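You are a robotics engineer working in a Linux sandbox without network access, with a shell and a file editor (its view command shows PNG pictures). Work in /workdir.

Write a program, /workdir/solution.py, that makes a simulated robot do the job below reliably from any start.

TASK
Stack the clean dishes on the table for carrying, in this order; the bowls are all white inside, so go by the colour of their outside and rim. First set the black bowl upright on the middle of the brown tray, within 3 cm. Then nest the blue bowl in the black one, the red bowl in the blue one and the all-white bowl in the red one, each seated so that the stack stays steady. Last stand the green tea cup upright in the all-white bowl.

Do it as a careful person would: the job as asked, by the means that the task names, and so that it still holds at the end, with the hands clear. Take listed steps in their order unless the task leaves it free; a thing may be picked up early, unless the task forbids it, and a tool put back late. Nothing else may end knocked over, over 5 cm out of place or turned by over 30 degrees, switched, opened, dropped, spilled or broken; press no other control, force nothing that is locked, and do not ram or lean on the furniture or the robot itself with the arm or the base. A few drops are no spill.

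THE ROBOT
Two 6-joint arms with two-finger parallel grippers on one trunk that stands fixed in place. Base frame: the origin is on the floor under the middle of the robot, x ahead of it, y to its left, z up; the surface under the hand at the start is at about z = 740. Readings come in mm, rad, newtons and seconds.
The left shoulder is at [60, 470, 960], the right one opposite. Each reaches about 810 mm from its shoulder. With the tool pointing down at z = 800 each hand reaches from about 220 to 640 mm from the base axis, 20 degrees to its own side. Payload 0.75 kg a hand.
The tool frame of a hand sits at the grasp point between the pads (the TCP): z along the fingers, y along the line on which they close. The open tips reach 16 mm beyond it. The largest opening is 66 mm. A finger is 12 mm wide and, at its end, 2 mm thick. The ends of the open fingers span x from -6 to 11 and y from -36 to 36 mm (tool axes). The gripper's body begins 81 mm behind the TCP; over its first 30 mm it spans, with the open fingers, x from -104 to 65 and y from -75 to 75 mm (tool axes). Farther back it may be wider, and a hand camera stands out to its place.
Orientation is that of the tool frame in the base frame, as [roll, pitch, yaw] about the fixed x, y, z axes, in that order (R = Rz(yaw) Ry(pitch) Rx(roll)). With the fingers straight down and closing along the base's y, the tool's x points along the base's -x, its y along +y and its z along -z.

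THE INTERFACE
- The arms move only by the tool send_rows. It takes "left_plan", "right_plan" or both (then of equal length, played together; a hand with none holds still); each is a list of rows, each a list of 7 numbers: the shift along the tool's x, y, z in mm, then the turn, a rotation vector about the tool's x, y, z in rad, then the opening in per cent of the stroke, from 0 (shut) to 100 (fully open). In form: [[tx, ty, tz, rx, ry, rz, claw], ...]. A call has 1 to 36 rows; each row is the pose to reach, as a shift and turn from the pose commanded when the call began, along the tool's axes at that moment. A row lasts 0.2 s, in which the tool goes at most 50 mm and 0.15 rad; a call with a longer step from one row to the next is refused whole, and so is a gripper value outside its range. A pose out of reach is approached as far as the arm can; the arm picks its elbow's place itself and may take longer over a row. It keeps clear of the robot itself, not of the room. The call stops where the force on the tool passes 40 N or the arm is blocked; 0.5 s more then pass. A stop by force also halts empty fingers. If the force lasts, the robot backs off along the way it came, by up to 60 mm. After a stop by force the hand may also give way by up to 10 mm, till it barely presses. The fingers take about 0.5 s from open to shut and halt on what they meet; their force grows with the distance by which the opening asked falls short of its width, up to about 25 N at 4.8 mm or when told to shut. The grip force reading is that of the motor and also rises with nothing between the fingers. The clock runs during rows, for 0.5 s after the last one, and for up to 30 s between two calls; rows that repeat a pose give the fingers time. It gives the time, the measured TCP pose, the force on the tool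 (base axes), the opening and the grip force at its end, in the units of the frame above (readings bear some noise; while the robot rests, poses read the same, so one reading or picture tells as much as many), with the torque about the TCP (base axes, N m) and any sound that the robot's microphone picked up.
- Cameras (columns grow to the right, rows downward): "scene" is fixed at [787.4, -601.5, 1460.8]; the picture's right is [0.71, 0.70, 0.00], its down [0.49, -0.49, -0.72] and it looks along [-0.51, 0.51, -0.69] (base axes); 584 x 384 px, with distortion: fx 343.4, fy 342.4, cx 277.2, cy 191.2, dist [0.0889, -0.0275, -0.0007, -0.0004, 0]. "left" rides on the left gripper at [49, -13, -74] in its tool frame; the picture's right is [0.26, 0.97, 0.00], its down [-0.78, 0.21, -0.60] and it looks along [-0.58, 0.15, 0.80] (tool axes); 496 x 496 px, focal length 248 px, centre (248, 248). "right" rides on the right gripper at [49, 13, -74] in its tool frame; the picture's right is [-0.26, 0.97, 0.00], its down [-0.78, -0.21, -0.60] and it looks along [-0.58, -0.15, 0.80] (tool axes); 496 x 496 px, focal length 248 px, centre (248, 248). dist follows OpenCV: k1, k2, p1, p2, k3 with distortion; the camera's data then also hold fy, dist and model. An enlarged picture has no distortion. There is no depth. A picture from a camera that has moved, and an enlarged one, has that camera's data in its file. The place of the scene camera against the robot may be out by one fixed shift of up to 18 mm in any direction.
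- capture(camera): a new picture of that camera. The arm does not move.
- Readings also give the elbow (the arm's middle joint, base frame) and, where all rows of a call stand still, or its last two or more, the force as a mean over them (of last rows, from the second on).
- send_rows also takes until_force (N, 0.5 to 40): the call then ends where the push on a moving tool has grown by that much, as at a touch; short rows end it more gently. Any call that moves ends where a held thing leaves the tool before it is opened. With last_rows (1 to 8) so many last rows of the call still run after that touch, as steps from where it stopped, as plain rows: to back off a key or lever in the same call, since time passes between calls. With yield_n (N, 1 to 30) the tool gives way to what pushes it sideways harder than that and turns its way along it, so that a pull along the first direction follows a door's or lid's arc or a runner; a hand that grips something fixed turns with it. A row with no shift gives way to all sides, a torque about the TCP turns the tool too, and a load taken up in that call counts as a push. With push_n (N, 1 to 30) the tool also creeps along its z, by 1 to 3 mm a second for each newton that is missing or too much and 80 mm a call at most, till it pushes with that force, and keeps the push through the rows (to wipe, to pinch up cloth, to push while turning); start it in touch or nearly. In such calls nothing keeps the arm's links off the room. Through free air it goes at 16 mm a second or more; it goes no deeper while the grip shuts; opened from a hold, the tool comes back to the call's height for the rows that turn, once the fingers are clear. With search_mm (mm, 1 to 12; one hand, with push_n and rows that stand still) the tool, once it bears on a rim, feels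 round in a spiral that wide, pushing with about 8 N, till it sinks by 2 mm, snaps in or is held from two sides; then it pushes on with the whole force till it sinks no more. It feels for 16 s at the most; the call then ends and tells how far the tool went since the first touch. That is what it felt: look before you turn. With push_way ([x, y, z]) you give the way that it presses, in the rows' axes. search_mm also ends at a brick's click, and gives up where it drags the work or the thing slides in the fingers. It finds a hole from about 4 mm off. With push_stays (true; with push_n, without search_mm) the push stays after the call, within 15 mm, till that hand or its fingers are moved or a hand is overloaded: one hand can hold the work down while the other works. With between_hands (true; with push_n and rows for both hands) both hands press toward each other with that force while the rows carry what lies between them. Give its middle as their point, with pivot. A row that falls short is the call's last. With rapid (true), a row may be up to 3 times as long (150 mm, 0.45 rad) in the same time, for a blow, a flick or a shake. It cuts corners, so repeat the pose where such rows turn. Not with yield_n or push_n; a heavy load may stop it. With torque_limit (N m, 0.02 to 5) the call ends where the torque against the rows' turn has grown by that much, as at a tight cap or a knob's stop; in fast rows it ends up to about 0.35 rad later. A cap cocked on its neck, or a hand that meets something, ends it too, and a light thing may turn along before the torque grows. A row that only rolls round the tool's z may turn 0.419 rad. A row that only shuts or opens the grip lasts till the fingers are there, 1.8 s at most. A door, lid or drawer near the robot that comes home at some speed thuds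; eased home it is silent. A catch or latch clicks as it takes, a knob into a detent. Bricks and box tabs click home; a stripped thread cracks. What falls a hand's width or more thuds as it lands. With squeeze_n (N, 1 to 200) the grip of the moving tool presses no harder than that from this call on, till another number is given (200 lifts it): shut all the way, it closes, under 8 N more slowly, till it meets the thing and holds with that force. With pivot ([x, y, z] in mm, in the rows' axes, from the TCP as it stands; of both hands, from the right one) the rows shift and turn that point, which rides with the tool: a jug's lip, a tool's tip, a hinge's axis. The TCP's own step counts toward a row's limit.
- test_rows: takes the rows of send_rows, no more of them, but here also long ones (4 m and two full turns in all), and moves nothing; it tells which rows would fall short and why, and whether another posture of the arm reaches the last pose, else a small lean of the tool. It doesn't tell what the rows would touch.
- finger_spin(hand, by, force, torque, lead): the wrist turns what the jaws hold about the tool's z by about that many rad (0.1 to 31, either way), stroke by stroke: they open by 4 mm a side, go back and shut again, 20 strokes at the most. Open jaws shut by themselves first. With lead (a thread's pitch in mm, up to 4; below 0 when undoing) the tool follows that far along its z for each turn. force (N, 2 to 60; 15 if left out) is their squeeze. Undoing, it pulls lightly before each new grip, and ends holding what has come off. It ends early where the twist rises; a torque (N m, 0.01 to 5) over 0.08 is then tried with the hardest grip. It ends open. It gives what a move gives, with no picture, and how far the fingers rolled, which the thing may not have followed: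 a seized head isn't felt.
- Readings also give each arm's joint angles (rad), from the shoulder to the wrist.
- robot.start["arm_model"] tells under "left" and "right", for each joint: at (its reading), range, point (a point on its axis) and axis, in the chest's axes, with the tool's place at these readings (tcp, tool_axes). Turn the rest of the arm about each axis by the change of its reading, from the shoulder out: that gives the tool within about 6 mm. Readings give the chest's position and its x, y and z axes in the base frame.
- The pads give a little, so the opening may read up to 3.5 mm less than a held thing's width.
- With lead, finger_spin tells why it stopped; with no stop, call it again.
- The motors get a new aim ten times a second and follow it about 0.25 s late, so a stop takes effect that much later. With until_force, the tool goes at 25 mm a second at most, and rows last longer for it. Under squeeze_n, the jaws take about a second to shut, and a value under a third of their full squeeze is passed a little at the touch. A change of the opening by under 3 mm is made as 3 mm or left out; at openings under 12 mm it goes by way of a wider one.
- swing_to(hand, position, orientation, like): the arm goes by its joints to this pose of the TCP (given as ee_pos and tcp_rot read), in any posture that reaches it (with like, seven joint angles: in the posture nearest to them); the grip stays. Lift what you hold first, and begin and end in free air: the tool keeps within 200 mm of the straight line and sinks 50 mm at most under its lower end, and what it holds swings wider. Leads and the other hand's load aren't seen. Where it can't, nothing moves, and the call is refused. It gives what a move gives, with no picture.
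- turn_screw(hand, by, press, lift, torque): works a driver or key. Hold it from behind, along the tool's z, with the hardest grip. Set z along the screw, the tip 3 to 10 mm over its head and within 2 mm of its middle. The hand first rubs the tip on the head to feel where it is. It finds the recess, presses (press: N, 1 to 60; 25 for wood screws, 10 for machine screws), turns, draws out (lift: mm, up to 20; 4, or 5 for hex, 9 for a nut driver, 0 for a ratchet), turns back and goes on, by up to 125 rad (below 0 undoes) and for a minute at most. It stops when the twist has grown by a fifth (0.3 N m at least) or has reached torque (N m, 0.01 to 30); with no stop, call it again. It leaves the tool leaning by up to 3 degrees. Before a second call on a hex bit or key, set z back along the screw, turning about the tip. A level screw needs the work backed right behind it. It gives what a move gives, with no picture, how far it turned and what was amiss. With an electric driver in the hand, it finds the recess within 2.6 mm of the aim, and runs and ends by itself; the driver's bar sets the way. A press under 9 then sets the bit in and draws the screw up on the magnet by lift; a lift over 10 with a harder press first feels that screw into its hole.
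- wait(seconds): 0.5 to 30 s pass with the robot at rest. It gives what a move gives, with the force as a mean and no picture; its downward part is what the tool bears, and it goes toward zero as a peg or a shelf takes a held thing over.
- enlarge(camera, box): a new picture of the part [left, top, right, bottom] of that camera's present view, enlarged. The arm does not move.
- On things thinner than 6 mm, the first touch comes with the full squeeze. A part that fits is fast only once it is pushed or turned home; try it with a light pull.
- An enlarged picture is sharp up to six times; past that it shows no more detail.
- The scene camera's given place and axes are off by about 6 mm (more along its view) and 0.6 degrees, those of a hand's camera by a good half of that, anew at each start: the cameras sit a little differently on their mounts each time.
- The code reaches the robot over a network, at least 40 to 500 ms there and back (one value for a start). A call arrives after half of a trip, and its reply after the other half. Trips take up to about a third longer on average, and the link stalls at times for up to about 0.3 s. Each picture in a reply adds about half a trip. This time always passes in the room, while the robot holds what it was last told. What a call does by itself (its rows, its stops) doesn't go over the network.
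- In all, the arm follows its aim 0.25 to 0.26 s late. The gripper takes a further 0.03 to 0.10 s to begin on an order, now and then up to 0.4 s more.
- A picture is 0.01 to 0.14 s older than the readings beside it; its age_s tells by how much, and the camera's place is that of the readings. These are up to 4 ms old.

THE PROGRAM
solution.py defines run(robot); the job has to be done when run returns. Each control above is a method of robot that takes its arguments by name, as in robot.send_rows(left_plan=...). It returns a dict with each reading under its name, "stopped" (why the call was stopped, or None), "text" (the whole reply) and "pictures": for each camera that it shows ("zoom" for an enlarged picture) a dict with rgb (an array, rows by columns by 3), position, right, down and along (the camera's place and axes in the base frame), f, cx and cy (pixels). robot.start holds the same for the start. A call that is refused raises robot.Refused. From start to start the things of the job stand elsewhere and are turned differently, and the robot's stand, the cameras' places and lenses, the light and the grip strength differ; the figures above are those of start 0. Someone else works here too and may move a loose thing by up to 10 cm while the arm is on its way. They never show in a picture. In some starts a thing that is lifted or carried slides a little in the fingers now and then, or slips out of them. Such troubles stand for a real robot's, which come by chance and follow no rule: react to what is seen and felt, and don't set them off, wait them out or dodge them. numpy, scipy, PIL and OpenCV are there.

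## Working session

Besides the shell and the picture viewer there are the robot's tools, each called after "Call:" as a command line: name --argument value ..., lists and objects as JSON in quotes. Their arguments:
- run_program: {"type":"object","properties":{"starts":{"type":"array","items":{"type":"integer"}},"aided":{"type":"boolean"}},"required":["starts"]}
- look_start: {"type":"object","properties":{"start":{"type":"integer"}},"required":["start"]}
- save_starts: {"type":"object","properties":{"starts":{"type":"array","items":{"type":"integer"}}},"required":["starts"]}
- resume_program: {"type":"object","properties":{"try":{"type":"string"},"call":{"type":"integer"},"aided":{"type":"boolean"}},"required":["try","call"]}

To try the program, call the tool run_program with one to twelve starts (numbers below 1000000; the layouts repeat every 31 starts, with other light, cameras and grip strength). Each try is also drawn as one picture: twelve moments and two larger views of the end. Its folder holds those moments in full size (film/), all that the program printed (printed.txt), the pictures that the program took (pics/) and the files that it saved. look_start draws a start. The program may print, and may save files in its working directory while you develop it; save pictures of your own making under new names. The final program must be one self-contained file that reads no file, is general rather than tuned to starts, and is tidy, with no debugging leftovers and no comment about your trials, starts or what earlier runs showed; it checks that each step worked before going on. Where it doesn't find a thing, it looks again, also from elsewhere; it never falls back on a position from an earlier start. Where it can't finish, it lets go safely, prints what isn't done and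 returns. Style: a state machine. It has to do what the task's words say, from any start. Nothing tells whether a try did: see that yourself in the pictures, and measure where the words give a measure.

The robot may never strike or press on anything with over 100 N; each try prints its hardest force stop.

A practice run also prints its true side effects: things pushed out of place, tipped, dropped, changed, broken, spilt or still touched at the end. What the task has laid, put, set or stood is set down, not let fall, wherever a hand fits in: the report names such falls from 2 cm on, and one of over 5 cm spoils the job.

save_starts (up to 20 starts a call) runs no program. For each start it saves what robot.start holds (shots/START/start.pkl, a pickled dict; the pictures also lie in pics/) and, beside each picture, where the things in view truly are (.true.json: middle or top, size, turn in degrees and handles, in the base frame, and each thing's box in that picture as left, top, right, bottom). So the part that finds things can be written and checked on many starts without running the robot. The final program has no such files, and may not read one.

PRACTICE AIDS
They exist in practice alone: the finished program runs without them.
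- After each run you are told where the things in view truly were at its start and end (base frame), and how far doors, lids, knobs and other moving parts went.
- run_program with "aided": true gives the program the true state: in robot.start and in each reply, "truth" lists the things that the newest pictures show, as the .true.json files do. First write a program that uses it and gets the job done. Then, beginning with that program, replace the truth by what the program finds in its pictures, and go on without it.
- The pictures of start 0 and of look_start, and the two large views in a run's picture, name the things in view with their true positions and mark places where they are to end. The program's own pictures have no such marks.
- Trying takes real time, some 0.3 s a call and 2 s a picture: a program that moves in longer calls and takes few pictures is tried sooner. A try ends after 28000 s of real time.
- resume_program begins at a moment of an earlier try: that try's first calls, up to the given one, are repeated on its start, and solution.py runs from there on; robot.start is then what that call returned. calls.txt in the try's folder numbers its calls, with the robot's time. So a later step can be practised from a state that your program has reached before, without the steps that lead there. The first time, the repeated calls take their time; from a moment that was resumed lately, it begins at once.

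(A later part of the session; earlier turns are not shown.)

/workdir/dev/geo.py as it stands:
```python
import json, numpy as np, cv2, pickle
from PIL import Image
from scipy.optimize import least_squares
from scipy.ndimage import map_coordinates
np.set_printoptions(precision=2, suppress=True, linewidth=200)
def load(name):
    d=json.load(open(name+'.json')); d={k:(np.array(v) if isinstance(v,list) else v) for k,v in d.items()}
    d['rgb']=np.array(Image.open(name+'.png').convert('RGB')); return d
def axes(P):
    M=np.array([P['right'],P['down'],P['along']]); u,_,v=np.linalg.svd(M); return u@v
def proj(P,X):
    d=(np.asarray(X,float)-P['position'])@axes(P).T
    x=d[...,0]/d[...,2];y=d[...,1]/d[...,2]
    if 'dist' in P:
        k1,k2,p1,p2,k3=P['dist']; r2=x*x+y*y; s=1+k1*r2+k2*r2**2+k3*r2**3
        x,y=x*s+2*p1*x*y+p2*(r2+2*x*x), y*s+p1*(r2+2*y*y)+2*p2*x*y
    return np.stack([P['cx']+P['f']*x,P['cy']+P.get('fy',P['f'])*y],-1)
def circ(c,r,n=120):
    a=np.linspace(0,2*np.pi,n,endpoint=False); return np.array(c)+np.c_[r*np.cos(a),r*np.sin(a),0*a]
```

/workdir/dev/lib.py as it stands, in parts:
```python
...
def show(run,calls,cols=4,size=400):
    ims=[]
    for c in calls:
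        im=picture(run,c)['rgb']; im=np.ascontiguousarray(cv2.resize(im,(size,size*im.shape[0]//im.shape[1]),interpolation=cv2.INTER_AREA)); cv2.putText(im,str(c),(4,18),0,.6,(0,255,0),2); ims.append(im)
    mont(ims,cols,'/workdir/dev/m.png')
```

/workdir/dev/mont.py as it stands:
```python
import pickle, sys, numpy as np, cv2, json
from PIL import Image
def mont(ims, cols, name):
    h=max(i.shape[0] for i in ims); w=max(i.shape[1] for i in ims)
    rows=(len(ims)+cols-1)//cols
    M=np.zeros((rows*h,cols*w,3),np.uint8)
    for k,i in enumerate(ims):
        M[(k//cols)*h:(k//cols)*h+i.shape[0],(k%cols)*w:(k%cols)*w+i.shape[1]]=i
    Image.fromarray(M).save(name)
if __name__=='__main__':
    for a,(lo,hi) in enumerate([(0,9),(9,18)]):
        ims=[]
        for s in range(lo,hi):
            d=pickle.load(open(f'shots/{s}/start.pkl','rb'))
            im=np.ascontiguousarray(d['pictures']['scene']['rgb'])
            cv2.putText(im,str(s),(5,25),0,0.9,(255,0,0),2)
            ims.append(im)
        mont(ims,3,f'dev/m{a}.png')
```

```bash
cd /workdir && cat src/c_look.py src/d_arm.py
```

```text
def bowl_colour(view, dish, rim):
    """The colour of the bowl whose rim was fitted as this dish's; None where it can't be told."""
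    colours = rim_colours(view, dish, rim)
    if colours is None:
        return None
    band, beyond = colours
    red, green, blue = np.median(band, axis=0)
    if np.percentile(np.abs(band - beyond).max(1), 40) < 0.09:
        return "white"
    if blue > 0.62 and blue > 1.08 * red:
        return "blue"
    if red > 0.72 and green < 0.68 * red and blue > 0.65 * green:
        return "red"
    if red < 0.68 and green < 1.15 * red:
        return "black"
    return None


def rims_near(view, dish, near, reach, slack, least, height):
    """Rims of this dish's size within reach of near, and within height of its plane."""
    for guess in [near] + rim_guesses(view, dish, near, reach, 4):
        rim = fit_rim(view, dish, guess, slack)
        if rim is not None and least / 2 < rim.seen < 0.85:
            rim = max(rim, fit_rim(view, dish, rim, slack, 6.0) or rim, key=lambda rim: rim.seen)
        if rim is not None and rim.seen >= least:
            above, aside, tilt = rim.offset_from(near)
            if abs(above) < height and length(aside) < 1.3 * reach and tilt < 2.5 * slack + 0.05:
                yield rim


def most_seen(rims):
    best = None
    for rim in rims:
        if best is None or rim.seen > best.seen:
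            best = rim
        if best.seen > 0.7:
            break
    return best


def has_colour(view, dish, rim):
    return dish.is_cup or bowl_colour(view, dish, rim) == dish.colour


def can_rest(dish, rim):
    """Whether the dish can lie so, on the table or on what stands there."""
    lowest = rim.centre[2] - dish.height * np.cos(rim.tilt) - dish.foot * np.sin(rim.tilt)
    return rim.tilt < dish.steepest and -25 < lowest - TABLE_Z < 120


def find_rim(view, dish, near, reach, height, slack=0.2, least=0.55):
    """The rim of the dish of this colour within reach of near; else None."""
    rims = rims_near(view, dish, near, reach, slack, least, height)
    return most_seen(rim for rim in rims if has_colour(view, dish, rim))


def lying_cup(view, azimuths, least, guesses=()):
    """The cup on its side, with its mouth to about one of those sides, by the outline of its body; else None."""
    guesses = chain(guesses, (cup_on_side(middle, azimuth) for middle in green_patches(view) for azimuth in azimuths))
    fits = (fit_rim(view, CUP, guess, 0.3, 16.0, body_edges) for guess in guesses)
    return most_seen(rim for rim in fits if rim is not None and rim.seen > least and rim.on_edge)


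def lying_rims(view, dish, point, reach):
    """The ways in which the dish may lie near a point, at any tilt: one picture of a circle often allows two."""
    cup = lying_cup(view, np.arange(8) * np.pi / 4, 0.65) if dish.is_cup else None
    if cup is not None:
        middle = view.onto(cup.centre - CUP.height / 2 * cup.normal, TABLE_Z + CUP.outer)
        return [cup_on_side(middle, azimuth_of(cup.normal))]
    normals = [turn(tilt * heading(azimuth)) @ UP for tilt in np.arange(0, dish.steepest, 0.39)
               for azimuth in np.linspace(0, 2 * np.pi, 1 + int(14 * np.sin(tilt)), endpoint=False)]
    guesses = (guess for normal in normals if normal @ unit(view.pos - point) > 0.3
               for guess in rim_guesses(view, dish, Rim(point, normal), reach, 3))
    fits = (fit_rim(view, dish, guess, 0.5) for guess in guesses)
    best = most_seen(rim for rim in fits if rim is not None and rim.seen > 0.55 and has_colour(view, dish, rim))
    if best is None:
        return []
    sight = unit(view.pos - best.centre)
    twins = [fit_rim(view, dish, Rim(best.centre, normal), 0.5)
             for normal in (best.normal, 2 * (best.normal @ sight) * sight - best.normal)]
    return [rim for rim in twins if rim is not None and rim.seen > 0.45 and can_rest(dish, rim)]


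def follow_rim(view, dish, near, reach, least):
    """The rim of a dish that is known to be close to near, and may be mostly hidden; else None."""
    if near.on_edge and dish.is_cup and near.normal @ unit(view.pos - near.centre) < 0.4:
        return lying_cup(view, [azimuth_of(near.normal)], least, [near])
    return most_seen(rims_near(view, dish, near, reach, 0.2, least, reach))


def carried_rim(view, dish, near, reach):
    """The same for a dish in another hand: half of its rim and a finger's edge can pass for a rim farther off."""
    rim = follow_rim(view, dish, near, reach, 0.4)
    if rim is None or rim.seen > 0.6:
        return rim
    nearer = (fit_rim(view, dish, rim.shifted(step * unit(view.pos - rim.centre)), 0.2, 6.0) for step in (50, 35, 20))
    return most_seen(fit for fit in nearer if fit is not None and fit.seen > rim.seen + 0.15) or rim


def still_there(view, dish, rim):
    """Whether part of this rim still shows at its place."""
    points, edges, _, good = rim_edges(view, dish, rim, 5 * view.scale(rim.centre))
    return np.mean(good & (np.linalg.norm(edges - view.project(points), axis=1) < 2.5 * view.scale(rim.centre))) > 0.2


# Outline of the open fingers' ends in the left hand's tool frame; the right hand is its mirror image.
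FINGER_OUTLINES = np.array([
    [[-11.5, -36.2, -19.4], [-0.7, -33.4, 16.0], [9.7, -33.4, 16.0], [15.5, -44.7, -11.5]],
    [[-9.0, 33.0, -17.8], [-0.8, 32.2, 16.0], [9.3, 32.2, 16.0], [13.5, 42.6, -5.4]]])
HAND_CAMERA = np.array([48.7, -12.8, -73.6])


def camera_offset(view, tool, mirror):
    """How far a hand's camera sits from its stated place (tool axes), by the open fingers in its picture."""
    points, tangents, outward = [], [], []
    for outline in FINGER_OUTLINES * [1, mirror, 1]:
        for k, shares in enumerate((np.linspace(0, 0.95, 18), np.linspace(0.2, 0.75, 6), np.linspace(0.05, 1, 18))):
            along = unit(outline[k + 1] - outline[k])
            for share in shares:
                points.append(outline[k] + share * (outline[k + 1] - outline[k]))
                tangents.append(along)
                outward.append(unit(points[-1] - outline.mean(0)))
    points = np.array(points) @ tool.rot.T + tool.pos
    _, normals = view.normals(points, np.array(tangents) @ tool.rot.T, np.array(outward) @ tool.rot.T)
    dark = -gaussian_filter(np.log(view.rgb.max(2) + 12), 0.7)

    def outline_at(offsets):
        return view.project(points - (offsets @ tool.rot.T)[..., None, :])

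    ticks = np.arange(-9.0, 9.1, 1.0)
    grid = np.stack(np.meshgrid(ticks, ticks, ticks), -1).reshape(-1, 3)
    pixels = outline_at(grid)
    contrast = view.sample(dark, pixels - 3 * normals) - view.sample(dark, pixels + 3 * normals)
    offset = grid[np.clip(contrast, 0, 0.7).sum(1).argmax()]
    for window in (4.0, 2.5):
        edges, fall = view.falls(dark, outline_at(offset), normals, window)

        def misfit(offset):
            return np.sum((outline_at(offset) - edges) * normals, axis=1)[fall > 0.2]

        if np.mean(fall > 0.2) < 0.6:
            return None
        offset = least_squares(misfit, offset, loss="cauchy", f_scale=0.6).x
    return offset if np.sum(np.abs(misfit(offset)) < 1.0) > 0.65 * len(points) else None


class Eye:
    """A camera, and the searches that are made with it."""

    def __init__(self, robot, name):
        self.robot, self.name = robot, name
        self.whole = None

    def view(self, picture):
        raise NotImplementedError

    def look(self):
        self.whole = self.view(self.robot.capture(camera=self.name)["pictures"][self.name])
        return self.whole

    def zoom(self, point, radius):
        """An enlarged view of a ball; the camera must not have moved since the last look."""
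        size = self.whole.size
        half = np.clip(1.1 * radius * self.whole.scale(point), size[1] / 12, size[1] / 2) * size / size[1]
        middle = np.clip(self.whole.project(point), half, size - half)
        box = np.round(np.r_[middle - half, middle + half]).astype(int).tolist()
        return self.view(self.robot.enlarge(camera=self.name, box=box)["pictures"]["zoom"])

    def find_dishes(self, dishes):
        """The rims of those of the dishes that the last look shows upright on the table."""
        found = {}
        for model in (BLACK, CUP):
            level = at_height(TABLE_MIDDLE, TABLE_Z + model.height)
            for guess in rim_guesses(self.whole, model, Rim(level, UP), TABLE_REACH, 7):
                wanted = [dish for dish in dishes if dish.is_cup == model.is_cup and dish not in found]
                if not wanted:
                    break
                near = Rim(self.whole.onto(guess.centre, level[2] + 15), UP)
                view = self.zoom(near.centre, 110)
                for dish in wanted:
                    rim = find_rim(view, dish, near, 70, 60)
                    if rim is not None and rim.tilt < LEVEL and can_rest(dish, rim):
                        found[dish] = rim
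                        break
        return found

    def find_tray(self, near=TABLE_MIDDLE, reach=400.0):
        """The tray, if the last look shows it within reach of that point."""
        best, best_score = None, 0.7
        for guess in tray_guesses(self.whole, at_height(near, TABLE_Z + TRAY_HEIGHT), reach):
            tray, score = fit_tray(self.zoom(guess.centre, 190), guess, 6)
            if score > best_score:
                best, best_score = tray, score
            if best_score > 0.8:
                break
        return best


class SceneCamera(Eye):
    def __init__(self, robot):
        super().__init__(robot, "scene")
        self.shift = np.zeros(3)

    def view(self, picture):
        return View(picture, self.shift)

    def level(self, rims):
        """Correct the camera's height, once, by dishes that stand on the table; gives their rims anew."""
        errors = [TABLE_Z + dish.height - rim.centre[2] for dish, rim in rims.items()]
        change = UP * np.median(errors) if len(errors) >= 3 and not self.shift.any() else 0 * UP
        self.shift = self.shift + change
        self.whole.pos = self.whole.pos + change
        return {dish: rim.shifted(change) for dish, rim in rims.items()}


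# ---------------------------------------------------------------- moving

JOINTS = [0, 1, 3, 4, 5, 6]
FULL_OPENING = 66.0
WRIST_REACH = 600.0
SHOULDER_GIVE = np.array([0, 7e-5, 0, 0, 0, 0])      # rad for each mm of lever

# Balls (x, y, z, radius in the tool frame) that amply cover a hand with its camera, and a dish in it.
HAND_HULL = np.array([[0, 0, -5, 42], [0, 0, -55, 56], [49, 0, -74, 35], [-62, 0, -115, 52], [30, 0, -115, 52],
                      [0, 45, -110, 45], [0, -45, -110, 45], [0, 0, -165, 58]], float)
DISH_HULL = np.array([[0, 50, 35, 65], [0, -50, 35, 65]], float)
LINK_RADIUS = 52.0


class Stopped(Exception):
    """A move ended early."""


class Arm(Eye):
    """One arm with its camera: its kinematics, and moves that make up for the lag of its soft joints."""

    def __init__(self, robot, name, both):
        super().__init__(robot, name)
        self.both = both
        self.mirror = 1 if name == "left" else -1
        model = robot.start["arm_model"][name]
        chest = Pose(np.array(robot.start["chest position"]), np.array(robot.start["chest axes"]).T)
        self.zero = np.array(model["at"])[JOINTS]
        self.limits = np.array(model["range"])[JOINTS]
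        self.points = np.array(model["point"])[JOINTS] @ chest.rot.T + chest.pos
        self.axes = unit(np.array(model["axis"])[JOINTS] @ chest.rot.T)
        tool_axes = Rotation.from_matrix(np.array(model["tool_axes"]).T).as_matrix()
        self.tool = chest @ Pose(np.array(model["tcp"]), tool_axes)
        self.shoulder = self.points[1]
        self.hand_length = length(self.points[4] - self.tool.pos)
        # How far a joint's command is ahead of its reading while it rises, and while it falls.
        self.lag_rising = np.array([5, 11, 12, 4, -8, 9]) * 1e-3
        self.lag_falling = np.array([-3, -22, -5, -6, -20, -2]) * 1e-3
        self.opening = FULL_OPENING
        self.camera_offset = None
        self.read(robot.start)
        self.command = self.slack_command()
        picture = robot.start["pictures"][name]
        self.camera_axes = self.pose.rot.T @ camera_pose(picture).rot
        self.camera_offset = camera_offset(self.view(picture), self.pose, self.mirror)

    def read(self, reply):
        self.joints = np.array(reply[self.name + "_joint angles"])[JOINTS]
        self.pose = Pose(np.array(reply[self.name + "_ee_pos"]),
                         Rotation.from_euler("xyz", reply[self.name + "_tcp_rot"]).as_matrix())
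        self.gap = reply[self.name + "_finger_gap"]

    @property
    def holds(self):
        return self.opening == 0 and self.gap > 2.0

    @property
    def other(self):
        return self.both[1 - self.both.index(self)]

    def slack_command(self):
        """The command under which the arm stays where it is and presses on nothing."""
        return self.joints + self.sag(self.joints) + (self.lag_rising + self.lag_falling) / 2

    def sag(self, joints):
        """What the commands need beside the lags: the shoulder gives more, the farther the hand is out."""
        pose = self.forward(joints)[0]
        return SHOULDER_GIVE * (410 - apart(pose.pos - 90 * pose.rot[:, 2], self.shoulder))

    def forward(self, joints):
        """The tool's pose, and each joint's place and axis."""
        link, places, axes = Pose(np.zeros(3), np.eye(3)), [], []
        for point, axis, angle in zip(self.points, self.axes, joints - self.zero):
            places.append(link.pos + link.rot @ point)
            axes.append(link.rot @ axis)
            rot = turn(axis * angle)
            link = link @ Pose(point - rot @ point, rot)
        return link @ self.tool, np.array(places), np.array(axes)

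    def solve(self, pose, seed):
        """The joint angles nearest to seed for a pose, and how far they miss it."""
        joints = np.array(seed, float)
        for _ in range(30):
            now, places, axes = self.forward(joints)
            error = np.r_[pose.pos - now.pos, 200 * turn_vector(pose.rot @ now.rot.T)]
            if length(error) < 0.03:
                break
            jacobian = np.vstack([np.cross(axes, now.pos - places).T, 200 * axes.T])
            step = np.linalg.solve(jacobian.T @ jacobian + 30 * np.eye(6), jacobian.T @ error)
            joints += step * min(1.0, 0.5 / np.abs(step).max())
            joints[2] = max(joints[2], 0.2)
        return joints, length(error)

    def wrist(self, pose):
        """The way from the shoulder to the wrist when the tool has this pose."""
        return pose.pos - self.hand_length * pose.rot[:, 2] - self.shoulder

    def drawn_in(self, pose):
        """The pose, brought so far toward the shoulder that an arm at full stretch is stretched no more."""
        wrist, longest = self.wrist(pose), np.clip(length(self.wrist(self.pose)), WRIST_REACH - 35, WRIST_REACH - 5)
        excess = length(wrist[:2]) - np.sqrt(max(longest ** 2 - wrist[2] ** 2, 0))
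        return pose.shifted(-max(excess, 0) * heading(azimuth_of(wrist)))

    def posture_near(self, pose):
        """Joint angles, with the elbow up, that come as near to a pose as can be."""
        swing = wrapped(azimuth_of(self.wrist(pose)) - azimuth_of(self.points[4] - self.shoulder))
        seed = np.array([self.zero[0] + swing * np.sign(self.axes[0, 2]), 0.4, 1.2, 0.0, 1.4, 0.0])
        now, _, axes = self.forward(seed)
        seed[5] = np.arctan2(np.cross(now.rot[:, 0], pose.rot[:, 0]) @ axes[5], now.rot[:, 0] @ pose.rot[:, 0])
        joints = self.solve(pose, seed)[0]
        joints[5] = wrapped(joints[5])
        return joints

    def posture(self, pose):
        """Joint angles for a pose, with room to spare in every joint; else None."""
        if length(self.wrist(pose)) > WRIST_REACH:
            return None
        joints = self.posture_near(pose)
        reached = length(self.forward(joints)[0].pos - pose.pos) < 0.5
        roomy = np.all((joints > self.limits[:, 0] + 0.08) & (joints < self.limits[:, 1] - 0.08))
        return joints if reached and roomy and joints[4] > 0.3 and abs(joints[3]) < 1.5 else None

    def hull(self, joints, loaded):
        """Balls that cover the forearm and the hand in that posture."""
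        pose, places, _ = self.forward(joints)
        hand = np.vstack([HAND_HULL, DISH_HULL]) if loaded else HAND_HULL
        forearm = np.linspace(places[2], places[4], 7)
        return np.r_[np.c_[hand[:, :3] @ pose.rot.T + pose.pos, hand[:, 3]], np.c_[forearm, np.full(7, LINK_RADIUS)]]

    def room(self, way, others_joints=None, loaded=False):
        """The least room between this arm, in these postures, and the other arm."""
        other = self.other.hull(self.other.joints if others_joints is None else others_joints, self.other.holds)
        own = np.vstack([self.hull(joints, loaded or self.holds) for joints in way])
        return float(np.min(np.linalg.norm(own[:, None, :3] - other[:, :3], axis=-1) - own[:, 3:] - other[:, 3]))

    def send(self, commands, opening):
        """Send joint commands as rows."""
        poses = [self.forward(self.command)[0]]
        for joints in commands:
            poses += path_between(poses[-1], self.forward(joints)[0], 47.0, 0.14)
        self.opening = opening
        for first in range(0, len(poses) - 1, 36):
            start = poses[first].inverse()
            rows = [[*(start @ pose).pos, *turn_vector((start @ pose).rot), 100 * opening / FULL_OPENING]
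                    for pose in poses[first + 1:first + 37]]
            reply = self.robot.send_rows(**{self.name + "_plan": np.round(rows, 5).tolist()})
            for arm in self.both:
                arm.read(reply)
            if reply["stopped"]:
                self.command = self.slack_command()
                raise Stopped(reply["stopped"])
        self.command = np.array(commands[-1])

    def follow(self, way, opening=None, free=True):
        """Go through these joint angles, one a row, and come to rest; a move in free air shows the lags anew."""
        if self.room(way) < min(10.0, self.room([self.joints]) - 3):
            raise Stopped("the other arm is in the way")
        before, reached, command = self.joints, self.joints, self.command - self.sag(self.joints)
        commands, last_way = [], np.zeros(6)
        for joints in way:
            moving = np.abs(joints - reached) > 0.0015
            moving |= (joints - reached) * last_way > 0
            last_way = np.where(moving, np.sign(joints - reached), last_way)
            command = np.where(moving, joints + np.where(last_way > 0, self.lag_rising, self.lag_falling), command)
            reached = np.where(moving, joints, reached)
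            commands.append(command + self.sag(joints))
        self.send(commands + commands[-1:] * 2, self.opening if opening is None else opening)
        if not free:
            return
        lag = self.command - self.sag(self.joints) - self.joints
        driven = (self.joints - before) * last_way > 0.0025
        rose = (driven & (last_way > 0)) | (lag > self.lag_rising)
        fell = (driven & (last_way < 0)) | (lag < self.lag_falling)
        self.lag_rising = np.where(rose, lag, np.maximum(self.lag_rising, lag + 0.006 * fell))
        self.lag_falling = np.where(fell, lag, np.minimum(self.lag_falling, lag - 0.006 * rose))

    def glide(self, poses, opening=None, free=True):
        """Go through these poses, one a row."""
        here = self.forward(self.joints)[0]
        correction = self.pose.inverse() @ here
        way = [self.joints]
        for pose in poses:
            joints, miss = self.solve(pose @ correction, way[-1])
            if miss > 8:
                raise Stopped("out of reach")
            way.append(np.clip(joints, self.limits[:, 0] + 0.02, self.limits[:, 1] - 0.02))
        self.follow(way[1:], opening, free)

    def move(self, pose, opening=None, step=12.0, free=True):
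        """Go straight to a pose."""
        self.glide(path_between(self.pose, pose, step, 0.05), opening, free)

    def swing(self, joints, opening):
        """Go by the joints to a posture, through free air, unless the arm is there."""
        if np.abs(joints - self.joints).max() < 0.06 and opening == self.opening:
            return
        poses = [self.forward(between)[0] for between in np.linspace(self.joints, joints, 13)]
        rows = sum(max(length(b.pos - a.pos) / 32, rotation_between(a, b) / 0.1) for a, b in zip(poses, poses[1:]))
        self.follow([self.joints + s * (joints - self.joints) for s in eased(rows)], opening)

    def set_fingers(self, opening):
        self.send([self.command] * 5, opening)

    def sink(self, most):
        """Go down in short steps till something stops the hand, by most at the farthest; then take the pressure off."""
        start, sunk = self.pose, []
        for depth in np.linspace(0, most, int(np.ceil(most / 4)) + 1)[1:]:
            self.move(start.shifted(-depth * UP), free=False)
            sunk.append(start.pos[2] - self.pose.pos[2])
            if len(sunk) > 2 and (sunk[-1] - sunk[-3] < 3.2 or sunk[-1] < depth - 5.5):
                break
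        self.send([self.slack_command()] * 2, self.opening)

    def view(self, picture):
        """A picture of this hand's camera, from where the camera truly sits on the hand."""
        place = HAND_CAMERA * [1, self.mirror, 1] + (0 if self.camera_offset is None else self.camera_offset)
        camera = self.pose @ Pose(place, self.camera_axes)
        right, down, along = camera.rot.T
        return View(dict(picture, position=camera.pos, right=right, down=down, along=along))

    def look(self):
        """A new picture; open fingers in it show where the camera sits, if that isn't known yet."""
        view = super().look()
        if self.camera_offset is None and self.gap > FULL_OPENING - 1:
            self.camera_offset = camera_offset(view, self.pose, self.mirror)
            if self.camera_offset is not None:
                view.pos = view.pos + self.pose.rot @ self.camera_offset
        return view


def eased(rows):
    """Shares of a way of so many rows at full speed, with a soft start and end."""
    count = int(np.ceil(rows)) + 3
    speed = np.minimum(np.minimum(np.arange(1, count + 1), np.arange(count, 0, -1)), 4)
    return np.cumsum(speed) / speed.sum()


def blend(a, b, share):
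    return Pose(a.pos + share * (b.pos - a.pos), turn(share * turn_vector(b.rot @ a.rot.T)) @ a.rot)


def path_between(a, b, step, angle):
    count = max(1, int(np.ceil(max(length(b.pos - a.pos) / step, rotation_between(a, b) / angle))))
    return [blend(a, b, k / count) for k in range(1, count + 1)]
```

```bash
cd /workdir && cat src/e_grip.py; cat dev/trace.py
```

```text
# ---------------------------------------------------------------- gripping

TIP = np.array([4.5, 0.0, 16.0])      # between the fingertips, in the tool frame
PINCH = np.array([4.5, 0.0, 9.0])     # the middle of where they press
NESTED_BITE = 8.5                     # on a bowl that sits in another
CLASP_BITE = 49.0                     # from the lying cup's rim to where the fingers fit round it
PITCHES = sorted(np.arange(-6, 8) * 0.15, key=abs)
STANDOFF = 130.0                      # how far back from a grip the hand first looks
CARRY_ROOM = 35.0                     # between a carried dish and what it passes
AWKWARD = 8.0                         # the cost from which on a plan is better avoided
ARM_ROOM = 30.0                       # between the two arms
WATCH_ROOM = 45.0                     # between the working arm and the watching one
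FREE_HEIGHT = 915.0                   # of an empty hand, above all that stands on the table
PARK = np.array([110.0, 210.0, 1010.0])
DECK_FRONT, DECK_TOP = 175.0, 835.0   # the deck on which the arms stand

# From where a hand watches the stack: elevation, swerve from its own shoulder's side, and distance.
WATCH_VIEWS = ((0.72, 0.0, 360), (0.9, 0.0, 360), (0.72, 0.0, 420), (0.72, 0.45, 360), (1.1, 0.0, 360),
               (0.9, -0.35, 360), (0.65, 0.3, 440))

# Balls (x, y, z, radius in the tool frame) that cover the half-open fingers and the gripper.
HAND_BALLS = np.array(
    [[4.5, s * y, z, r] for s in (-1, 1) for y, z, r in ((17, 13, 6), (19, -4, 10), (23, -28, 15), (28, -55, 21))]
    + [[x, y, -96, 15] for x in (-25, 25) for y in (-62, -30, 0, 30, 62)]
    + [[x, y, -96, 15] for x in (-91, -60, 52) for y in (-22, 22)] + [[49, 0, -74, 22], [0, 0, -165, 50]], float)


@dataclass(frozen=True)
class Grip:
    """A pinch of a rim: where round the dish, which way the hand faces, its pitch about the closing line, how deep."""
    azimuth: float
    facing: int
    pitch: float
    bite: float

    def pose(self, dish, rim, back=0.0):
        """The tool's pose on that rim, or so far back from it along the fingers."""
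        out = heading(self.azimuth)
        down = -out * np.sin(dish.lean) - UP * np.cos(dish.lean)
        closing = self.facing * (UP * np.sin(dish.lean) - out * np.cos(dish.lean))
        rot = turn(closing * self.pitch) @ np.c_[np.cross(closing, down), closing, down]
        half = (self.bite - 4 * abs(np.sin(self.pitch))) / 2
        tip = out * 0.975 * (dish.inner + dish.outer) / 2 + half * (down + rot[:, 2] / np.cos(self.pitch))
        return Pose(rim.centre, turn_onto(UP, rim.normal)) @ Pose(tip - rot @ (TIP + back * UP), rot)


class Clasp(Grip):
    """A grip across the lying cup where it is narrow enough; its azimuth is counted from the cup's top."""

    def pose(self, dish, rim, back=0.0):
        side = turn(self.azimuth * rim.normal) @ unit(np.cross(UP, rim.normal))
        down, closing = np.cross(side, rim.normal), self.facing * side
        rot = turn(closing * self.pitch) @ np.c_[np.cross(closing, down), closing, down]
        return Pose(rim.centre - self.bite * rim.normal - rot @ (TIP + (back - 9) * UP), rot)


def held_rim(view, dish, held, tool):
    """The rim, in the tool's frame, of a dish that was last held so; it may have swung about the closing line."""
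    best = None
    for angle in (0.0, 0.3, -0.3, 0.6, -0.6, 0.9, -0.9, 1.2, -1.2):
        swing = turn([0, angle, 0])
        guess = held.through(tool @ Pose(PINCH - swing @ PINCH, swing))
        rim = follow_rim(view, dish, guess, 20, 0.35 if angle else 0.22)
        if rim is not None and (best is None or rim.seen > best.seen + 0.08):
            best = rim
        if best is not None and best.seen > 0.35:
            break
    return best and best.through(tool.inverse())


def fingers_down(point, ahead):
    """The pose at this point with the fingers straight down and the camera looking ahead."""
    return Pose(point, np.c_[-ahead, np.cross(UP, ahead), -UP])


def park_posture(arm):
    """Over the robot's own deck, out of the cameras' way."""
    point = PARK * [1, arm.mirror, 1]
    return arm.posture(fingers_down(point, heading(azimuth_of(point - arm.shoulder))))


def circling_postures(arm, point, sides):
    """Postures in which this hand's camera sees a point, from those of so many sides that it can reach."""
    azimuths = azimuth_of(arm.shoulder - point) + (np.arange(sides) - (sides - 1) / 2) * 2 * np.pi / sides
    postures = []
    for out in map(heading, azimuths):
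        ways = (arm.posture(fingers_down(at_height(point + distance * out, FREE_HEIGHT + 30), -out))
                for distance in (170, 110))
        postures += [joints for joints in ways if joints is not None][:1]
    return postures


def watch_postures(arm, point):
    """Postures, the best first, in which this hand's camera sees a point ahead of its open fingers."""
    between_fingers = turn_onto(unit(np.array([-0.24, 0.11 * arm.mirror, 0.96])), UP)
    postures = []
    for elevation, swerve, farthest in WATCH_VIEWS:
        back = heading(azimuth_of(arm.shoulder - point) - arm.mirror * swerve)
        sight = -back * np.cos(elevation) - UP * np.sin(elevation)
        across = unit(np.cross(UP, sight))
        rot = np.c_[np.cross(across, sight), across, sight] @ between_fingers
        ways = (arm.posture(Pose(point - distance * sight - rot @ (HAND_CAMERA * [1, arm.mirror, 1]), rot))
                for distance in (farthest, farthest - 40, farthest - 75))
        postures += [joints for joints in ways if joints is not None][:1]
    return postures


def lift_height(rim):
    """How far a dish is first raised; one that lies tilted needs more to come free."""
    return 22 + 50 * np.sin(rim.tilt) * (rim.tilt > LEVEL)


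def clearance(pose, obstacles):
    """The least room between the hand at this pose and the obstacles, the table or the robot's deck."""
    balls = HAND_BALLS[:, :3] @ pose.rot.T + pose.pos
    sides = [(balls[:, 0] - DECK_FRONT, balls[:, 2] - DECK_TOP), (0 * balls[:, 0], balls[:, 2] - TABLE_Z - 6)]
    sides += [(np.linalg.norm((balls - o.top)[:, :2], axis=1) - o.radius, balls[:, 2] - o.top[2]) for o in obstacles]
    beside, above = np.moveaxis(np.array(sides), 1, 0)
    room = np.where((beside > 0) & (above > 0), np.hypot(beside, above), np.maximum(beside, above))
    return float(np.min(room - HAND_BALLS[:, 3]))


def crowding(grip, dish, rim, obstacles):
    """How cramped the hand is on its way to that grip; infinite where it doesn't fit."""
    others = [o for o in obstacles if not o.bears(rim)]
    room = min(clearance(grip.pose(dish, rim, back), others) for back in (0, 30, 60, STANDOFF))
    return max(0.0, 32 - room) / 8 if room > 6 else np.inf


def rim_cost(grip, dish, rim, obstacles):
    """Crowding, and the risk of things that no camera has shown: they can only stand beyond the dish."""
    unseen = max(0.0, np.cos(grip.azimuth)) * np.clip((rim.centre[0] - 380) / 100, 0, 2)
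    return unseen + crowding(grip, dish, rim, obstacles)


def strain(arm, poses):
    """How awkward it is for the arm to pass these poses; infinite where it can't."""
    postures = []
    for pose in poses:
        joints = arm.posture(pose)
        if joints is None or (postures and np.abs(joints - postures[-1]).max() > 1.5):
            return np.inf
        postures.append(joints)
    _, shoulder, elbow, forearm, wrist, roll = np.transpose(postures)
    excess = [6 * (1.0 - elbow), 3 * (elbow - 2.3), 3 * (0.7 - wrist), 8 * (shoulder - 0.95),
              2 * (np.abs(roll) - 2.4), np.abs(forearm) - 0.7]
    return float(np.maximum(excess, 0).sum(0).mean())


def cheapest(grip, azimuths, cost):
    """The grip at that one of the azimuths where it costs least, and its cost."""
    grips = (replace(grip, azimuth=azimuth) for azimuth in azimuths)
    return min(((grip, cost(grip)) for grip in grips), key=lambda pair: pair[1])


def leave_cost(arm, grip, dish, target, obstacles):
    cost = 0.8 * abs(grip.azimuth - azimuth_of(arm.shoulder - target.centre)) + rim_cost(grip, dish, target, obstacles)
    if cost == np.inf:
        return cost
    poses = [grip.pose(dish, target.shifted(height * UP)) for height in (0, 70)]
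    lean_to_watcher = -poses[0].rot[:, 2] @ heading(azimuth_of(arm.other.shoulder - target.centre))
    return cost + 4 * max(lean_to_watcher, 0) + 1.5 * strain(arm, poses)


def easiest_leave(arm, grip, dish, target, obstacles):
    """That grip, turned round the dish so that it is left at target most easily, and the cost of this."""
    azimuths = azimuth_of(arm.shoulder - target.centre) + np.radians(np.arange(-75, 76, 25))
    return cheapest(grip, azimuths, lambda grip: leave_cost(arm, grip, dish, target, obstacles))


def take_cost(arm, grip, dish, source, obstacles, tried):
    repeats = sum(g.facing == grip.facing and abs(wrapped(g.azimuth - grip.azimuth)) < 0.3 for g in tried)
    low_side = heading(grip.azimuth) @ source.normal + np.sin(source.tilt)
    cost = (0.15 * abs(grip.azimuth - azimuth_of(arm.shoulder - source.centre)) + 0.7 * repeats + 3 * low_side
            + rim_cost(grip, dish, source, obstacles))
    if cost == np.inf:
        return cost
    pose = grip.pose(dish, source)
    return cost + strain(arm, [grip.pose(dish, source, STANDOFF), pose, pose.shifted(lift_height(source) * UP)])


def easiest_take(arm, grip, dish, source, obstacles, tried):
    """That grip, turned round the dish so that it is taken most easily; grips that were tried count as harder."""
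    azimuths = azimuth_of(arm.shoulder - source.centre) + np.radians(np.arange(-150, 181, 30))
    return cheapest(grip, azimuths, lambda grip: take_cost(arm, grip, dish, source, obstacles, tried))


@dataclass
class Plan:
    arm: Arm
    take: Grip
    leave: Grip
    cost: float

    @property
    def clasps(self):
        return isinstance(self.take, Clasp)

    def has_room(self, dish, source, target):
        """Whether the way leads past the other arm, when that is parked."""
        return self.arm.room(self.way(dish, source, target), park_posture(self.arm.other), loaded=True) > ARM_ROOM

    def way(self, dish, source, target):
        """Postures that the arm passes from here on, roughly."""
        poses = [] if self.arm.holds else [self.take.pose(dish, source, back) for back in (STANDOFF, 0)]
        poses += [self.leave.pose(dish, target.shifted(height * UP)) for height in (100, 0)]
        stops = [self.arm.joints] + [self.arm.posture_near(pose) for pose in poses]
        return np.vstack([np.linspace(a, b, 7) for a, b in zip(stops, stops[1:])])


def best_plan(arms, dish, source, target, obstacles, tried=()):
    """The easiest way for an arm to take the dish at source and leave it at target; else None."""
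    nested = not dish.is_cup and any(o.bears(source) for o in obstacles)
    best = None
    for pitch, arm, side in product(PITCHES, arms, (1, -1)):
        if best is not None and best.cost < 4 * abs(pitch):
            break
        grip = Grip(0.0, side * arm.mirror, pitch, NESTED_BITE if nested else dish.bite)
        leave, leaving = easiest_leave(arm, grip, dish, target, obstacles)
        if leaving == np.inf:
            continue
        take, taking = easiest_take(arm, grip, dish, source, obstacles, tried)
        plan = Plan(arm, take, leave, taking + leaving + 4 * abs(pitch) + 2 * max(-pitch - 0.3, 0))
        if plan.cost < (np.inf if best is None else best.cost - 0.05) and plan.has_room(dish, source, target):
            best = plan
    return best


def easiest_clasp(arm, grip, rim, obstacles):
    """That clasp, rolled round the lying cup so that the hand gets there most easily, and the cost of this."""
    def cost(grip):
        poses = [grip.pose(CUP, rim, STANDOFF), grip.pose(CUP, rim), grip.pose(CUP, rim.shifted(70 * UP))]
        return 3 * abs(grip.azimuth) + crowding(grip, CUP, rim, obstacles) + strain(arm, poses)

    return cheapest(grip, (0.0, 0.2, -0.2, 0.4, -0.4, 0.55, -0.55), cost)


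def turning_plan(arms, source, spots, seat, obstacles):
    """A plan to clasp the lying cup and lay it where its rim is easily taken, and that place; else None."""
    grips = [(arm, *easiest_clasp(arm, Clasp(0.0, facing, pitch, CLASP_BITE), source, obstacles))
             for pitch, arm, facing in product(PITCHES, arms, (1, -1))]
    grips = sorted((grip for grip in grips if grip[2] < np.inf), key=lambda grip: grip[2] + 2 * abs(grip[1].pitch))[:8]
    for swerve, spot in product((1.05, -1.05), spots):
        taker = min(arms, key=lambda arm: apart(arm.shoulder, spot.centre))
        azimuth = azimuth_of(taker.shoulder - spot.centre) - taker.mirror * swerve
        target = cup_on_side(at_height(spot.centre, TABLE_Z + CUP.outer), azimuth)
        for arm, take, taking in grips:
            leave, leaving = easiest_clasp(arm, take, target, obstacles)
            plan = Plan(arm, take, leave, taking + leaving)
            if leaving < 6 and plan.has_room(CUP, source, target):
                onward = best_plan([taker], CUP, target, seat, obstacles)
                if onward is not None and onward.cost < AWKWARD - 1:
                    return plan, target
                break
    return None


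def carry_height(dish, point, obstacles):
    """The height of the rim at which a dish safely passes over this point."""
    tops = [o.top[2] - max(0.0, apart(o.top, point) - o.radius - dish.outer - CARRY_ROOM) for o in obstacles]
    return max(tops + [TABLE_Z + TRAY_HEIGHT - 8]) + CARRY_ROOM + dish.height


def carry_path(arm, dish, held, target, joints, obstacles):
    """Poses that take a held dish, no higher than need be, to where it is over its target in that posture.

    A dish that is upright is kept so.  One that was taken lying turns on the way, and needs more room to turn upright.
    """
    start, end = arm.forward(arm.joints)[0], arm.forward(joints)[0]
    swing = (joints[0] - arm.joints[0]) * arm.axes[0]
    lying = held.through(arm.pose).tilt > 2 * LEVEL
    rows = max(length(end.pos - start.pos) / 22, np.abs(joints - arm.joints).max() / 0.08)
    poses, height = [arm.pose], 0.0
    for share in np.r_[0, eased(rows)]:
        pose = arm.forward(arm.joints + share * (joints - arm.joints))[0] @ start.inverse() @ arm.pose
        rim = held.through(pose)
        height = max(height, carry_height(dish, rim.centre, obstacles))
        if lying:
            level = Rim(at_height(rim.centre, height + (-35 if target.on_edge else 40) * np.sin(rim.tilt)), rim.normal)
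        else:
            level = Rim(at_height(rim.centre, height), turn((share - 1) * swing) @ target.normal)
        steps = (32, 0.1) if share else (12, 0.05)
        poses += path_between(poses[-1], arm.drawn_in(rim.onto(level) @ pose), *steps)
    return poses[1:]


def free_spots(dish, near, tray, homes, obstacles):
    """Rims for this dish, the nearest first, at free places on the table: amid those where dishes have stood."""
    places = list(homes) + [place for a, b in combinations(homes, 2) for place in np.linspace(a, b, 5)[1:-1]]
    spots = []
    for place in sorted(places, key=lambda place: apart(place, near)):
        beside = np.abs((place - tray.centre) @ turn(tray.yaw * UP))[:2] - TRAY_HALF
        room = min([length(np.maximum(beside, 0)) + 15] + [apart(o.top, place) - o.radius for o in obstacles])
        if room > dish.outer + 28:
            spots.append(Rim(at_height(place, TABLE_Z + dish.height), UP))
    return spots




np.set_printoptions(precision=1, suppress=True, linewidth=200)
def HOOK(job,log): pass
RESUME=None
def run(robot):
    import time, sys
    L=open('trace.txt','w'); FL=open('forces.txt','w'); last={'n':0,'t':0,'truth':None}
    def log(*a): print(*a,file=L,flush=True)
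    def deg(a): return round(float(np.degrees(a)),1)
    def brief(t): return f"{np.array(t['centre']).astype(int)}t{t['tilt']}y{t['yaw']:.0f}"
    class Tap:
        start=robot.start if RESUME is None else __import__('pickle').load(open(f'/workdir/shots/{RESUME[0]}/start.pkl','rb')); Refused=robot.Refused
        def __getattr__(s,n):
            def f(**k):
                last['n']+=1; r=getattr(robot,n)(**k); last['t']=r.get('t',last['t'])
                if r.get('truth'): last['truth']=r['truth']
                if r.get('stopped'): log('   !! stopped',last['n'],r['stopped'],'|',r['text'][:0].replace('\n',' / '))
                for key in r:
                    if 'sound' in key and r[key]: log('   !! sound',r[key])
                if n=='send_rows': last['F']={h:np.array(r[h+'_force']) for h in('left','right')}
                if n=='send_rows':
                    h=list(k)[0][:-5]; print(last['n'],h,*r[h+'_force'],*np.array(r[h+'_joint angles'])[JOINTS],r[h+'_finger_gap'],len(k[h+'_plan']),file=FL,flush=True)
                return r
            return f
    def true(p):
        if not last['truth']: return ''
        T=[t for t in last['truth'] if t['name'] in('rice bowl','tea cup') and apart(np.array(t['centre']),p)<80]
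        return 'TRUE '+' '.join(brief(t) for t in sorted(T,key=lambda t:-t['centre'][2])[:2])
    g=globals()
    def traced(fr,view,dish,near,reach,*a,**k):
        r=fr(view,dish,near,reach,*a,**k); who=sys._getframe(2).f_code.co_name
        if who=='find_dishes' and r is None: return r
        x=''
        if r is not None and who in('straddle','clasp'): x='togo %s'%(job.arm.pose.inverse()@job.plan.take.pose(dish,r)).pos
        if r is not None and who=='feel_dish': h=r.through(job.arm.pose.inverse()); x='gap %.1f bite %.1f %s %s'%(job.arm.gap,float((h.centre-TIP)@h.normal),h.centre,h.normal*57.3)
        if r is not None and who in('sight','check'): a_,s_,t_=r.offset_from(job.goal); x='above %.1f aside %s tilt %.1f F %s'%(a_,s_[:2],deg(t_),last['F'][job.arm.name])
        log('   #%d %s %s'%(last['n'],who,dish.colour),'NONE' if r is None else '%s d%s n%.1f s%.2f'%(r.centre.round(),(r.centre-near.centre).round(),deg(angle_between(r.normal,UP)),r.seen),x,true((r or near).centre))
        return r
    for nm in('find_rim','follow_rim'): g[nm]=lambda *a,_f=g[nm],**k:traced(_f,*a,**k)
    lr=g['lying_rims']
    def lying(view,dish,point,reach):
        t0=time.time(); R=lr(view,dish,point,reach); log('   #%d lying %s at %s'%(last['n'],dish.colour,point.round()),['%s n%s s%.2f'%(r.centre.round(),(r.normal*100).round(),r.seen) for r in R],'%.1fs'%(time.time()-t0),true(R[0].centre if R else point)); return R
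    g['lying_rims']=lying
    LG=open('lags.txt','w'); fo=Arm.follow
    def follow(a,way,opening=None,free=True):
        b=a.joints.copy(); fo(a,way,opening,free)
        print(last['n'],a.mirror,int(free),int(a.holds),*np.round(np.r_[b,way[-1],a.joints,a.command,way[-1]-way[max(len(way)-5,0)]],4),file=LG,flush=True)
    Arm.follow=follow
    job=Job(Tap())
    if RESUME:
        s_,n_,shift,top,count=(*RESUME,4)[:5]; last['n']=n_
        for a in job.arms: a.read(robot.start); a.command=a.slack_command()
        T=__import__('json').load(open(f'/workdir/shots/{s_}/pics/000_scene.true.json'))['things']; T=[t for t in T if 'tray' not in t['name']]
        job.homes={d:np.array(t['centre']) for d,t in zip(ORDER,T)}; job.scene.shift=shift*UP; job.loose[CUP]=Rim(job.homes[CUP],UP)
        job.stack=[Rim(np.array(top)-k*17*UP,UP) for k in range(count)[::-1]]
    HOOK(job,log); log('offsets',[a.camera_offset for a in job.arms])
    sb=job.setback
    def setback(reason,then,weight=1): log('   SETBACK',reason); print('setback @%d %s: %s'%(last['n'],job.dish.colour,reason[:150])); return sb(reason,then,weight)
    job.setback=setback
    def wrap(name):
        f=getattr(job,name)
        def w():
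            log('%s #%d t%.0f'%(name.upper(),last['n'],last['t'])); r=f()
            if name=='choose' and job.plan: p=job.plan; log('   ',job.dish.colour,p.arm.name,'az %.0f/%.0f f%d p%.2f c%.1f'%(deg(p.take.azimuth),deg(p.leave.azimuth),p.take.facing,p.take.pitch,p.cost),'tray',job.tray.centre,'cans',[c.top for c in job.cans],'shift',job.scene.shift)
            if name in('set_down','pinch'): log('   F',last['F'][job.arm.name],'gap',job.arm.gap,'z',job.arm.pose.pos[2])
            return r
        setattr(job,name,w)
    for name in 'clasp lay_down step_aside survey search choose watch reach straddle pinch lift carry aim lower set_down release check recover lay_aside let_go finish report'.split(): wrap(name)
    job.run()
    if last['truth']: log('END',[t['name'][-4:]+brief(t) for t in last['truth']])
```

```bash
cd /workdir && ls runs/039_start225 runs/039_start225/pics | head -40; grep -n "" runs/039_start225/trace.txt | sed -n 1,400p | grep -n -i -B25 -A10 "come in line" | cut -c1-220
```

```text
runs/039_start225:
calls.txt
film
film.png
forces.txt
lags.txt
pics
printed.txt
solution.py
trace.txt

runs/039_start225/pics:
000_left.json
000_left.png
000_right.json
000_right.png
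000_scene.json
000_scene.png
004_scene.json
004_scene.png
005_zoom.json
005_zoom.png
006_zoom.json
006_zoom.png
007_zoom.json
007_zoom.png
008_zoom.json
008_zoom.png
009_zoom.json
009_zoom.png
010_zoom.json
010_zoom.png
013_left.json
013_left.png
015_left.json
015_left.png
021_scene.json
021_scene.png
022_zoom.json
022_zoom.png
124-124:CHOOSE #147 t232
125-125:    white right az -179/-166 f1 p0.75 c5.0 tray [369.7 184.1 760. ] cans [] shift [  0.   0. -12.]
126-126:WATCH #147 t232
127-127:   #150 find_stack red [371. 182. 833.] d[ 1. -1. -1.] n3.5 s0.98  TRUE [370 175 810]t1y88 [370 175 796]t1y16
128-128:REACH #150 t243
129-129:   #152 reach white [ 584. -143.  794.] d[-26.  -4.  -7.] n2.6 s0.81  TRUE [ 597 -151  771]t0y80
130-130:STRADDLE #152 t252
131-131:   #154 straddle white [ 590. -140.  795.] d[3. 1. 1.] n1.7 s0.63 togo [-1.3  3.4 42.5] TRUE [ 597 -151  771]t0y80
132-132:   #156 straddle white [ 592. -140.  797.] d[ 2. -0.  1.] n1.9 s0.53 togo [0.2 2.7 0.1] TRUE [ 597 -151  771]t0y80
133-133:PINCH #156 t258
134-134:   F [-8.1 -3.7  4.5] gap 5.2 z 797.2
135-135:LIFT #157 t261
136-136:   #159 held_rim white [ 586. -134.  801.] d[-1.  8. -7.] n5.1 s0.38  TRUE [ 590 -153  783]t2y80
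137-137:CARRY #159 t263
138-138:   #161 held_rim white [362. 169. 942.] d[ 0. -9.  7.] n6.5 s0.42  TRUE [360 173 923]t8y93 [370 175 810]t1y88
139-139:AIM #161 t270
140-140:   #163 carried_rim white [360. 173. 946.] d[ 5.  9. 14.] n8.0 s0.71  TRUE [360 173 923]t8y93 [370 175 810]t1y88
141-141:LOWER #163 t270
142-142:   #165 carried_rim white [378. 168. 867.] d[ 11. -11. -11.] n3.6 s0.42  TRUE [367 170 853]t1y94 [370 175 810]t1y88
143-143:   #167 carried_rim white [369. 180. 875.] d[0. 1. 1.] n2.6 s0.42  TRUE [358 182 860]t2y94 [370 175 810]t1y88
144-144:   #169 carried_rim white [381. 172. 869.] d[10. -7. -9.] n3.2 s0.42  TRUE [370 173 854]t1y93 [370 175 810]t1y88
145-145:   #171 carried_rim white [368. 183. 881.] d[1. 0. 1.] n4.1 s0.42  TRUE [358 185 866]t2y94 [370 175 810]t1y88
146-146:   #173 carried_rim white [373. 180. 861.] d[ 0. -1. -2.] n4.0 s0.42  TRUE [362 182 847]t2y94 [370 175 810]t1y88
147-147:   #175 carried_rim white [378. 176. 869.] d[10. -6. -8.] n3.3 s0.42  TRUE [367 176 854]t1y94 [370 175 810]t1y88
148-148:   #177 carried_rim white [368. 182. 881.] d[ 1. -0. -0.] n3.9 s0.42  TRUE [358 185 866]t2y94 [370 175 810]t1y88
149:149:   SETBACK the all-white bowl doesn't come in line
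150-150:RECOVER #177 t293
151-151:   #180 held_rim white [356. 179. 921.] d[ 0. -3.  3.] n2.1 s0.47  TRUE [357 185 899]t2y94 [370 175 810]t1y88
152-152:CARRY #180 t300
153-153:   #182 held_rim white [356. 177. 935.] d[-0.  1. -3.] n1.4 s0.44  TRUE [357 182 915]t3y95 [370 175 810]t1y88
154-154:AIM #182 t304
155-155:STEP_ASIDE #182 t304
156-156:WATCH #183 t308
157-157:   #186 find_stack red [373. 184. 834.] d[ 1. -1. -2.] n3.3 s0.97  TRUE [370 175 810]t1y88 [370 175 796]t1y16
158-158:CARRY #186 t311
159-159:   #188 held_rim white [362. 170. 934.] d[ 0.  1. -1.] n2.2 s0.46  TRUE [362 174 915]t1y95 [370 175 810]t1y88
```

```bash
cd /workdir && ls runs/039_start225/pics | sed -n '/^16[0-9]/p;/^17[0-9]/p' | tr '\n' ' '; cat dev/lib.py | head -60; cat dev/t52.py
```

```text
165_zoom.json 165_zoom.png 167_scene.json 167_scene.png 168_zoom.json 168_zoom.png 169_zoom.json 169_zoom.png 170_zoom.json 170_zoom.png 171_zoom.json 171_zoom.png 172_zoom.json 172_zoom.png 174_left.json 174_left.png 175_zoom.json 175_zoom.png 178_right.json 178_right.png import sys, os
sys.path.insert(0,'/workdir/dev')
from geo import load
from mont import mont
from PIL import Image
import pickle, json, glob
for f in ('a_head','b_vision','c_look','d_arm','e_grip'):
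    exec(compile(open(f'/workdir/src/{f}.py').read(),f,'exec'))
np.set_printoptions(precision=2, suppress=True, linewidth=200)
def draw(view,dish,rim,im=None,col=(0,255,0)):
    im=np.ascontiguousarray(view.rgb.astype(np.uint8)) if im is None else im
    for p in view.project(rim.centre+dish.edge*spokes(rim.normal,72)): cv2.circle(im,tuple(int(round(x)) for x in p),1,col,-1)
    return im
def picture(run,call):
    """the picture taken by that call number"""
    d=glob.glob(f'/workdir/runs/{run}')[0]
    calls=[int(l.split()[0]) for l in open(d+'/calls.txt') if l.split()[-1] in('capture','enlarge')]
    names=sorted(n[:-4] for n in glob.glob(d+'/pics/*.png') if not os.path.basename(n).startswith('000_'))
    names.sort(key=lambda n:int(os.path.basename(n).split('_')[0]))
    return load(names[calls.index(call)])
def show(run,calls,cols=4,size=400):
    ims=[]
    for c in calls:
        im=picture(run,c)['rgb']; im=np.ascontiguousarray(cv2.resize(im,(size,size*im.shape[0]//im.shape[1]),interpolation=cv2.INTER_AREA)); cv2.putText(im,str(c),(4,18),0,.6,(0,255,0),2); ims.append(im)
    mont(ims,cols,'/workdir/dev/m.png')
exec(open('t51.py').read().split('def one')[0])
G=list(product((.6,.72,.9,1.1),(-.35,0,.25,.45),(360,410,460)))
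def wp(arm,point,elevation,swerve,distance):
    bf = turn_onto(unit(np.array([-0.24, 0.11 * arm.mirror, 0.96])), UP)
    back = heading(azimuth_of(arm.shoulder - point) - arm.mirror * swerve); sight = -back * np.cos(elevation) - UP * np.sin(elevation)
    across = unit(np.cross(UP, sight)); rot = np.c_[np.cross(across, sight), across, sight] @ bf
    return arm.posture(Pose(point - distance * sight - rot @ (HAND_CAMERA * [1, arm.mirror, 1]), rot))
def one(k):
    s,rep=k%20,k//20; rng=np.random.default_rng(k)
    T=json.load(open(f'/workdir/shots/{s}/pics/000_scene.true.json'))['things']; tr=[t for t in T if 'tray' in t['name']][0]; T.remove(tr)
    c=np.array(tr['centre']); cup=np.array(T[4]['centre'])+37*UP+rep*np.r_[rng.normal(size=2)*25,0]
    seat=Rim(at_height(c,885.),UP); ob=[Obstacle(at_height(c,860.),58)]+[Obstacle(np.r_[t['centre'][:2],862.],45) for t in T if 'can' in t['name']]
    src=Rim(cup,UP); p=best_plan(arms,CUP,src,seat,ob); way=p.way(CUP,src,seat)
    rooms=[round(p.arm.room(way,j,loaded=True)) for j in watch_postures(p.arm.other,seat.centre-10*UP)]
    J=[wp(p.arm.other,seat.centre-10*UP,*g) for g in G]
    return s,p.arm.name[0],'p%.2f f%d c%.1f'%(p.take.pitch,p.take.facing,p.cost),rooms,np.array([-99 if j is None else p.arm.room(way,j,loaded=True) for j in J])
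with Pool(2) as P: O=P.map(one,range(40))
for o in O:
    if max(o[3])<60 or o[0] in(8,17): k=np.argsort(-o[4])[:3]; print(*o[:4],[(G[i],round(o[4][i])) for i in k])
A=np.array([o[4] for o in O]); k=np.argsort(-(A>50).sum(0))[:6]; print([(G[i],int((A[:,i]>50).sum())) for i in k])
```

View /workdir/runs/039_start225/pics/167_zoom.png

```text
The path /workdir/runs/039_start225/pics/167_zoom.png does not exist. Please provide a valid path.
```

```bash
cd /workdir/dev && cat > t53.py <<'E'
from lib import *
show('039_start225',[163,165,167,169,171,173],3,496)
E
python t53.py; cat geo.py | head -30; sed -n 160,180p ../runs/039_start225/calls.txt
```

```text
import json, numpy as np, cv2, pickle
from PIL import Image
from scipy.optimize import least_squares
from scipy.ndimage import map_coordinates
np.set_printoptions(precision=2, suppress=True, linewidth=200)
def load(name):
    d=json.load(open(name+'.json')); d={k:(np.array(v) if isinstance(v,list) else v) for k,v in d.items()}
    d['rgb']=np.array(Image.open(name+'.png').convert('RGB')); return d
def axes(P):
    M=np.array([P['right'],P['down'],P['along']]); u,_,v=np.linalg.svd(M); return u@v
def proj(P,X):
    d=(np.asarray(X,float)-P['position'])@axes(P).T
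    x=d[...,0]/d[...,2];y=d[...,1]/d[...,2]
    if 'dist' in P:
        k1,k2,p1,p2,k3=P['dist']; r2=x*x+y*y; s=1+k1*r2+k2*r2**2+k3*r2**3
        x,y=x*s+2*p1*x*y+p2*(r2+2*x*x), y*s+p1*(r2+2*y*y)+2*p2*x*y
    return np.stack([P['cx']+P['f']*x,P['cy']+P.get('fy',P['f'])*y],-1)
def circ(c,r,n=120):
    a=np.linspace(0,2*np.pi,n,endpoint=False); return np.array(c)+np.c_[r*np.cos(a),r*np.sin(a),0*a]
160 270.4 s send_rows
161 270.7 s capture
162 271.5 s enlarge
163 272.0 s enlarge
164 275.7 s send_rows
165 276.0 s enlarge
166 278.9 s send_rows
167 279.2 s enlarge
168 281.6 s send_rows
169 281.9 s enlarge
170 284.6 s send_rows
171 284.9 s enlarge
172 287.6 s send_rows
173 288.0 s enlarge
174 290.4 s send_rows
175 290.7 s enlarge
176 293.2 s send_rows
177 293.5 s enlarge
178 296.4 s send_rows
179 300.0 s send_rows
180 300.4 s capture
```

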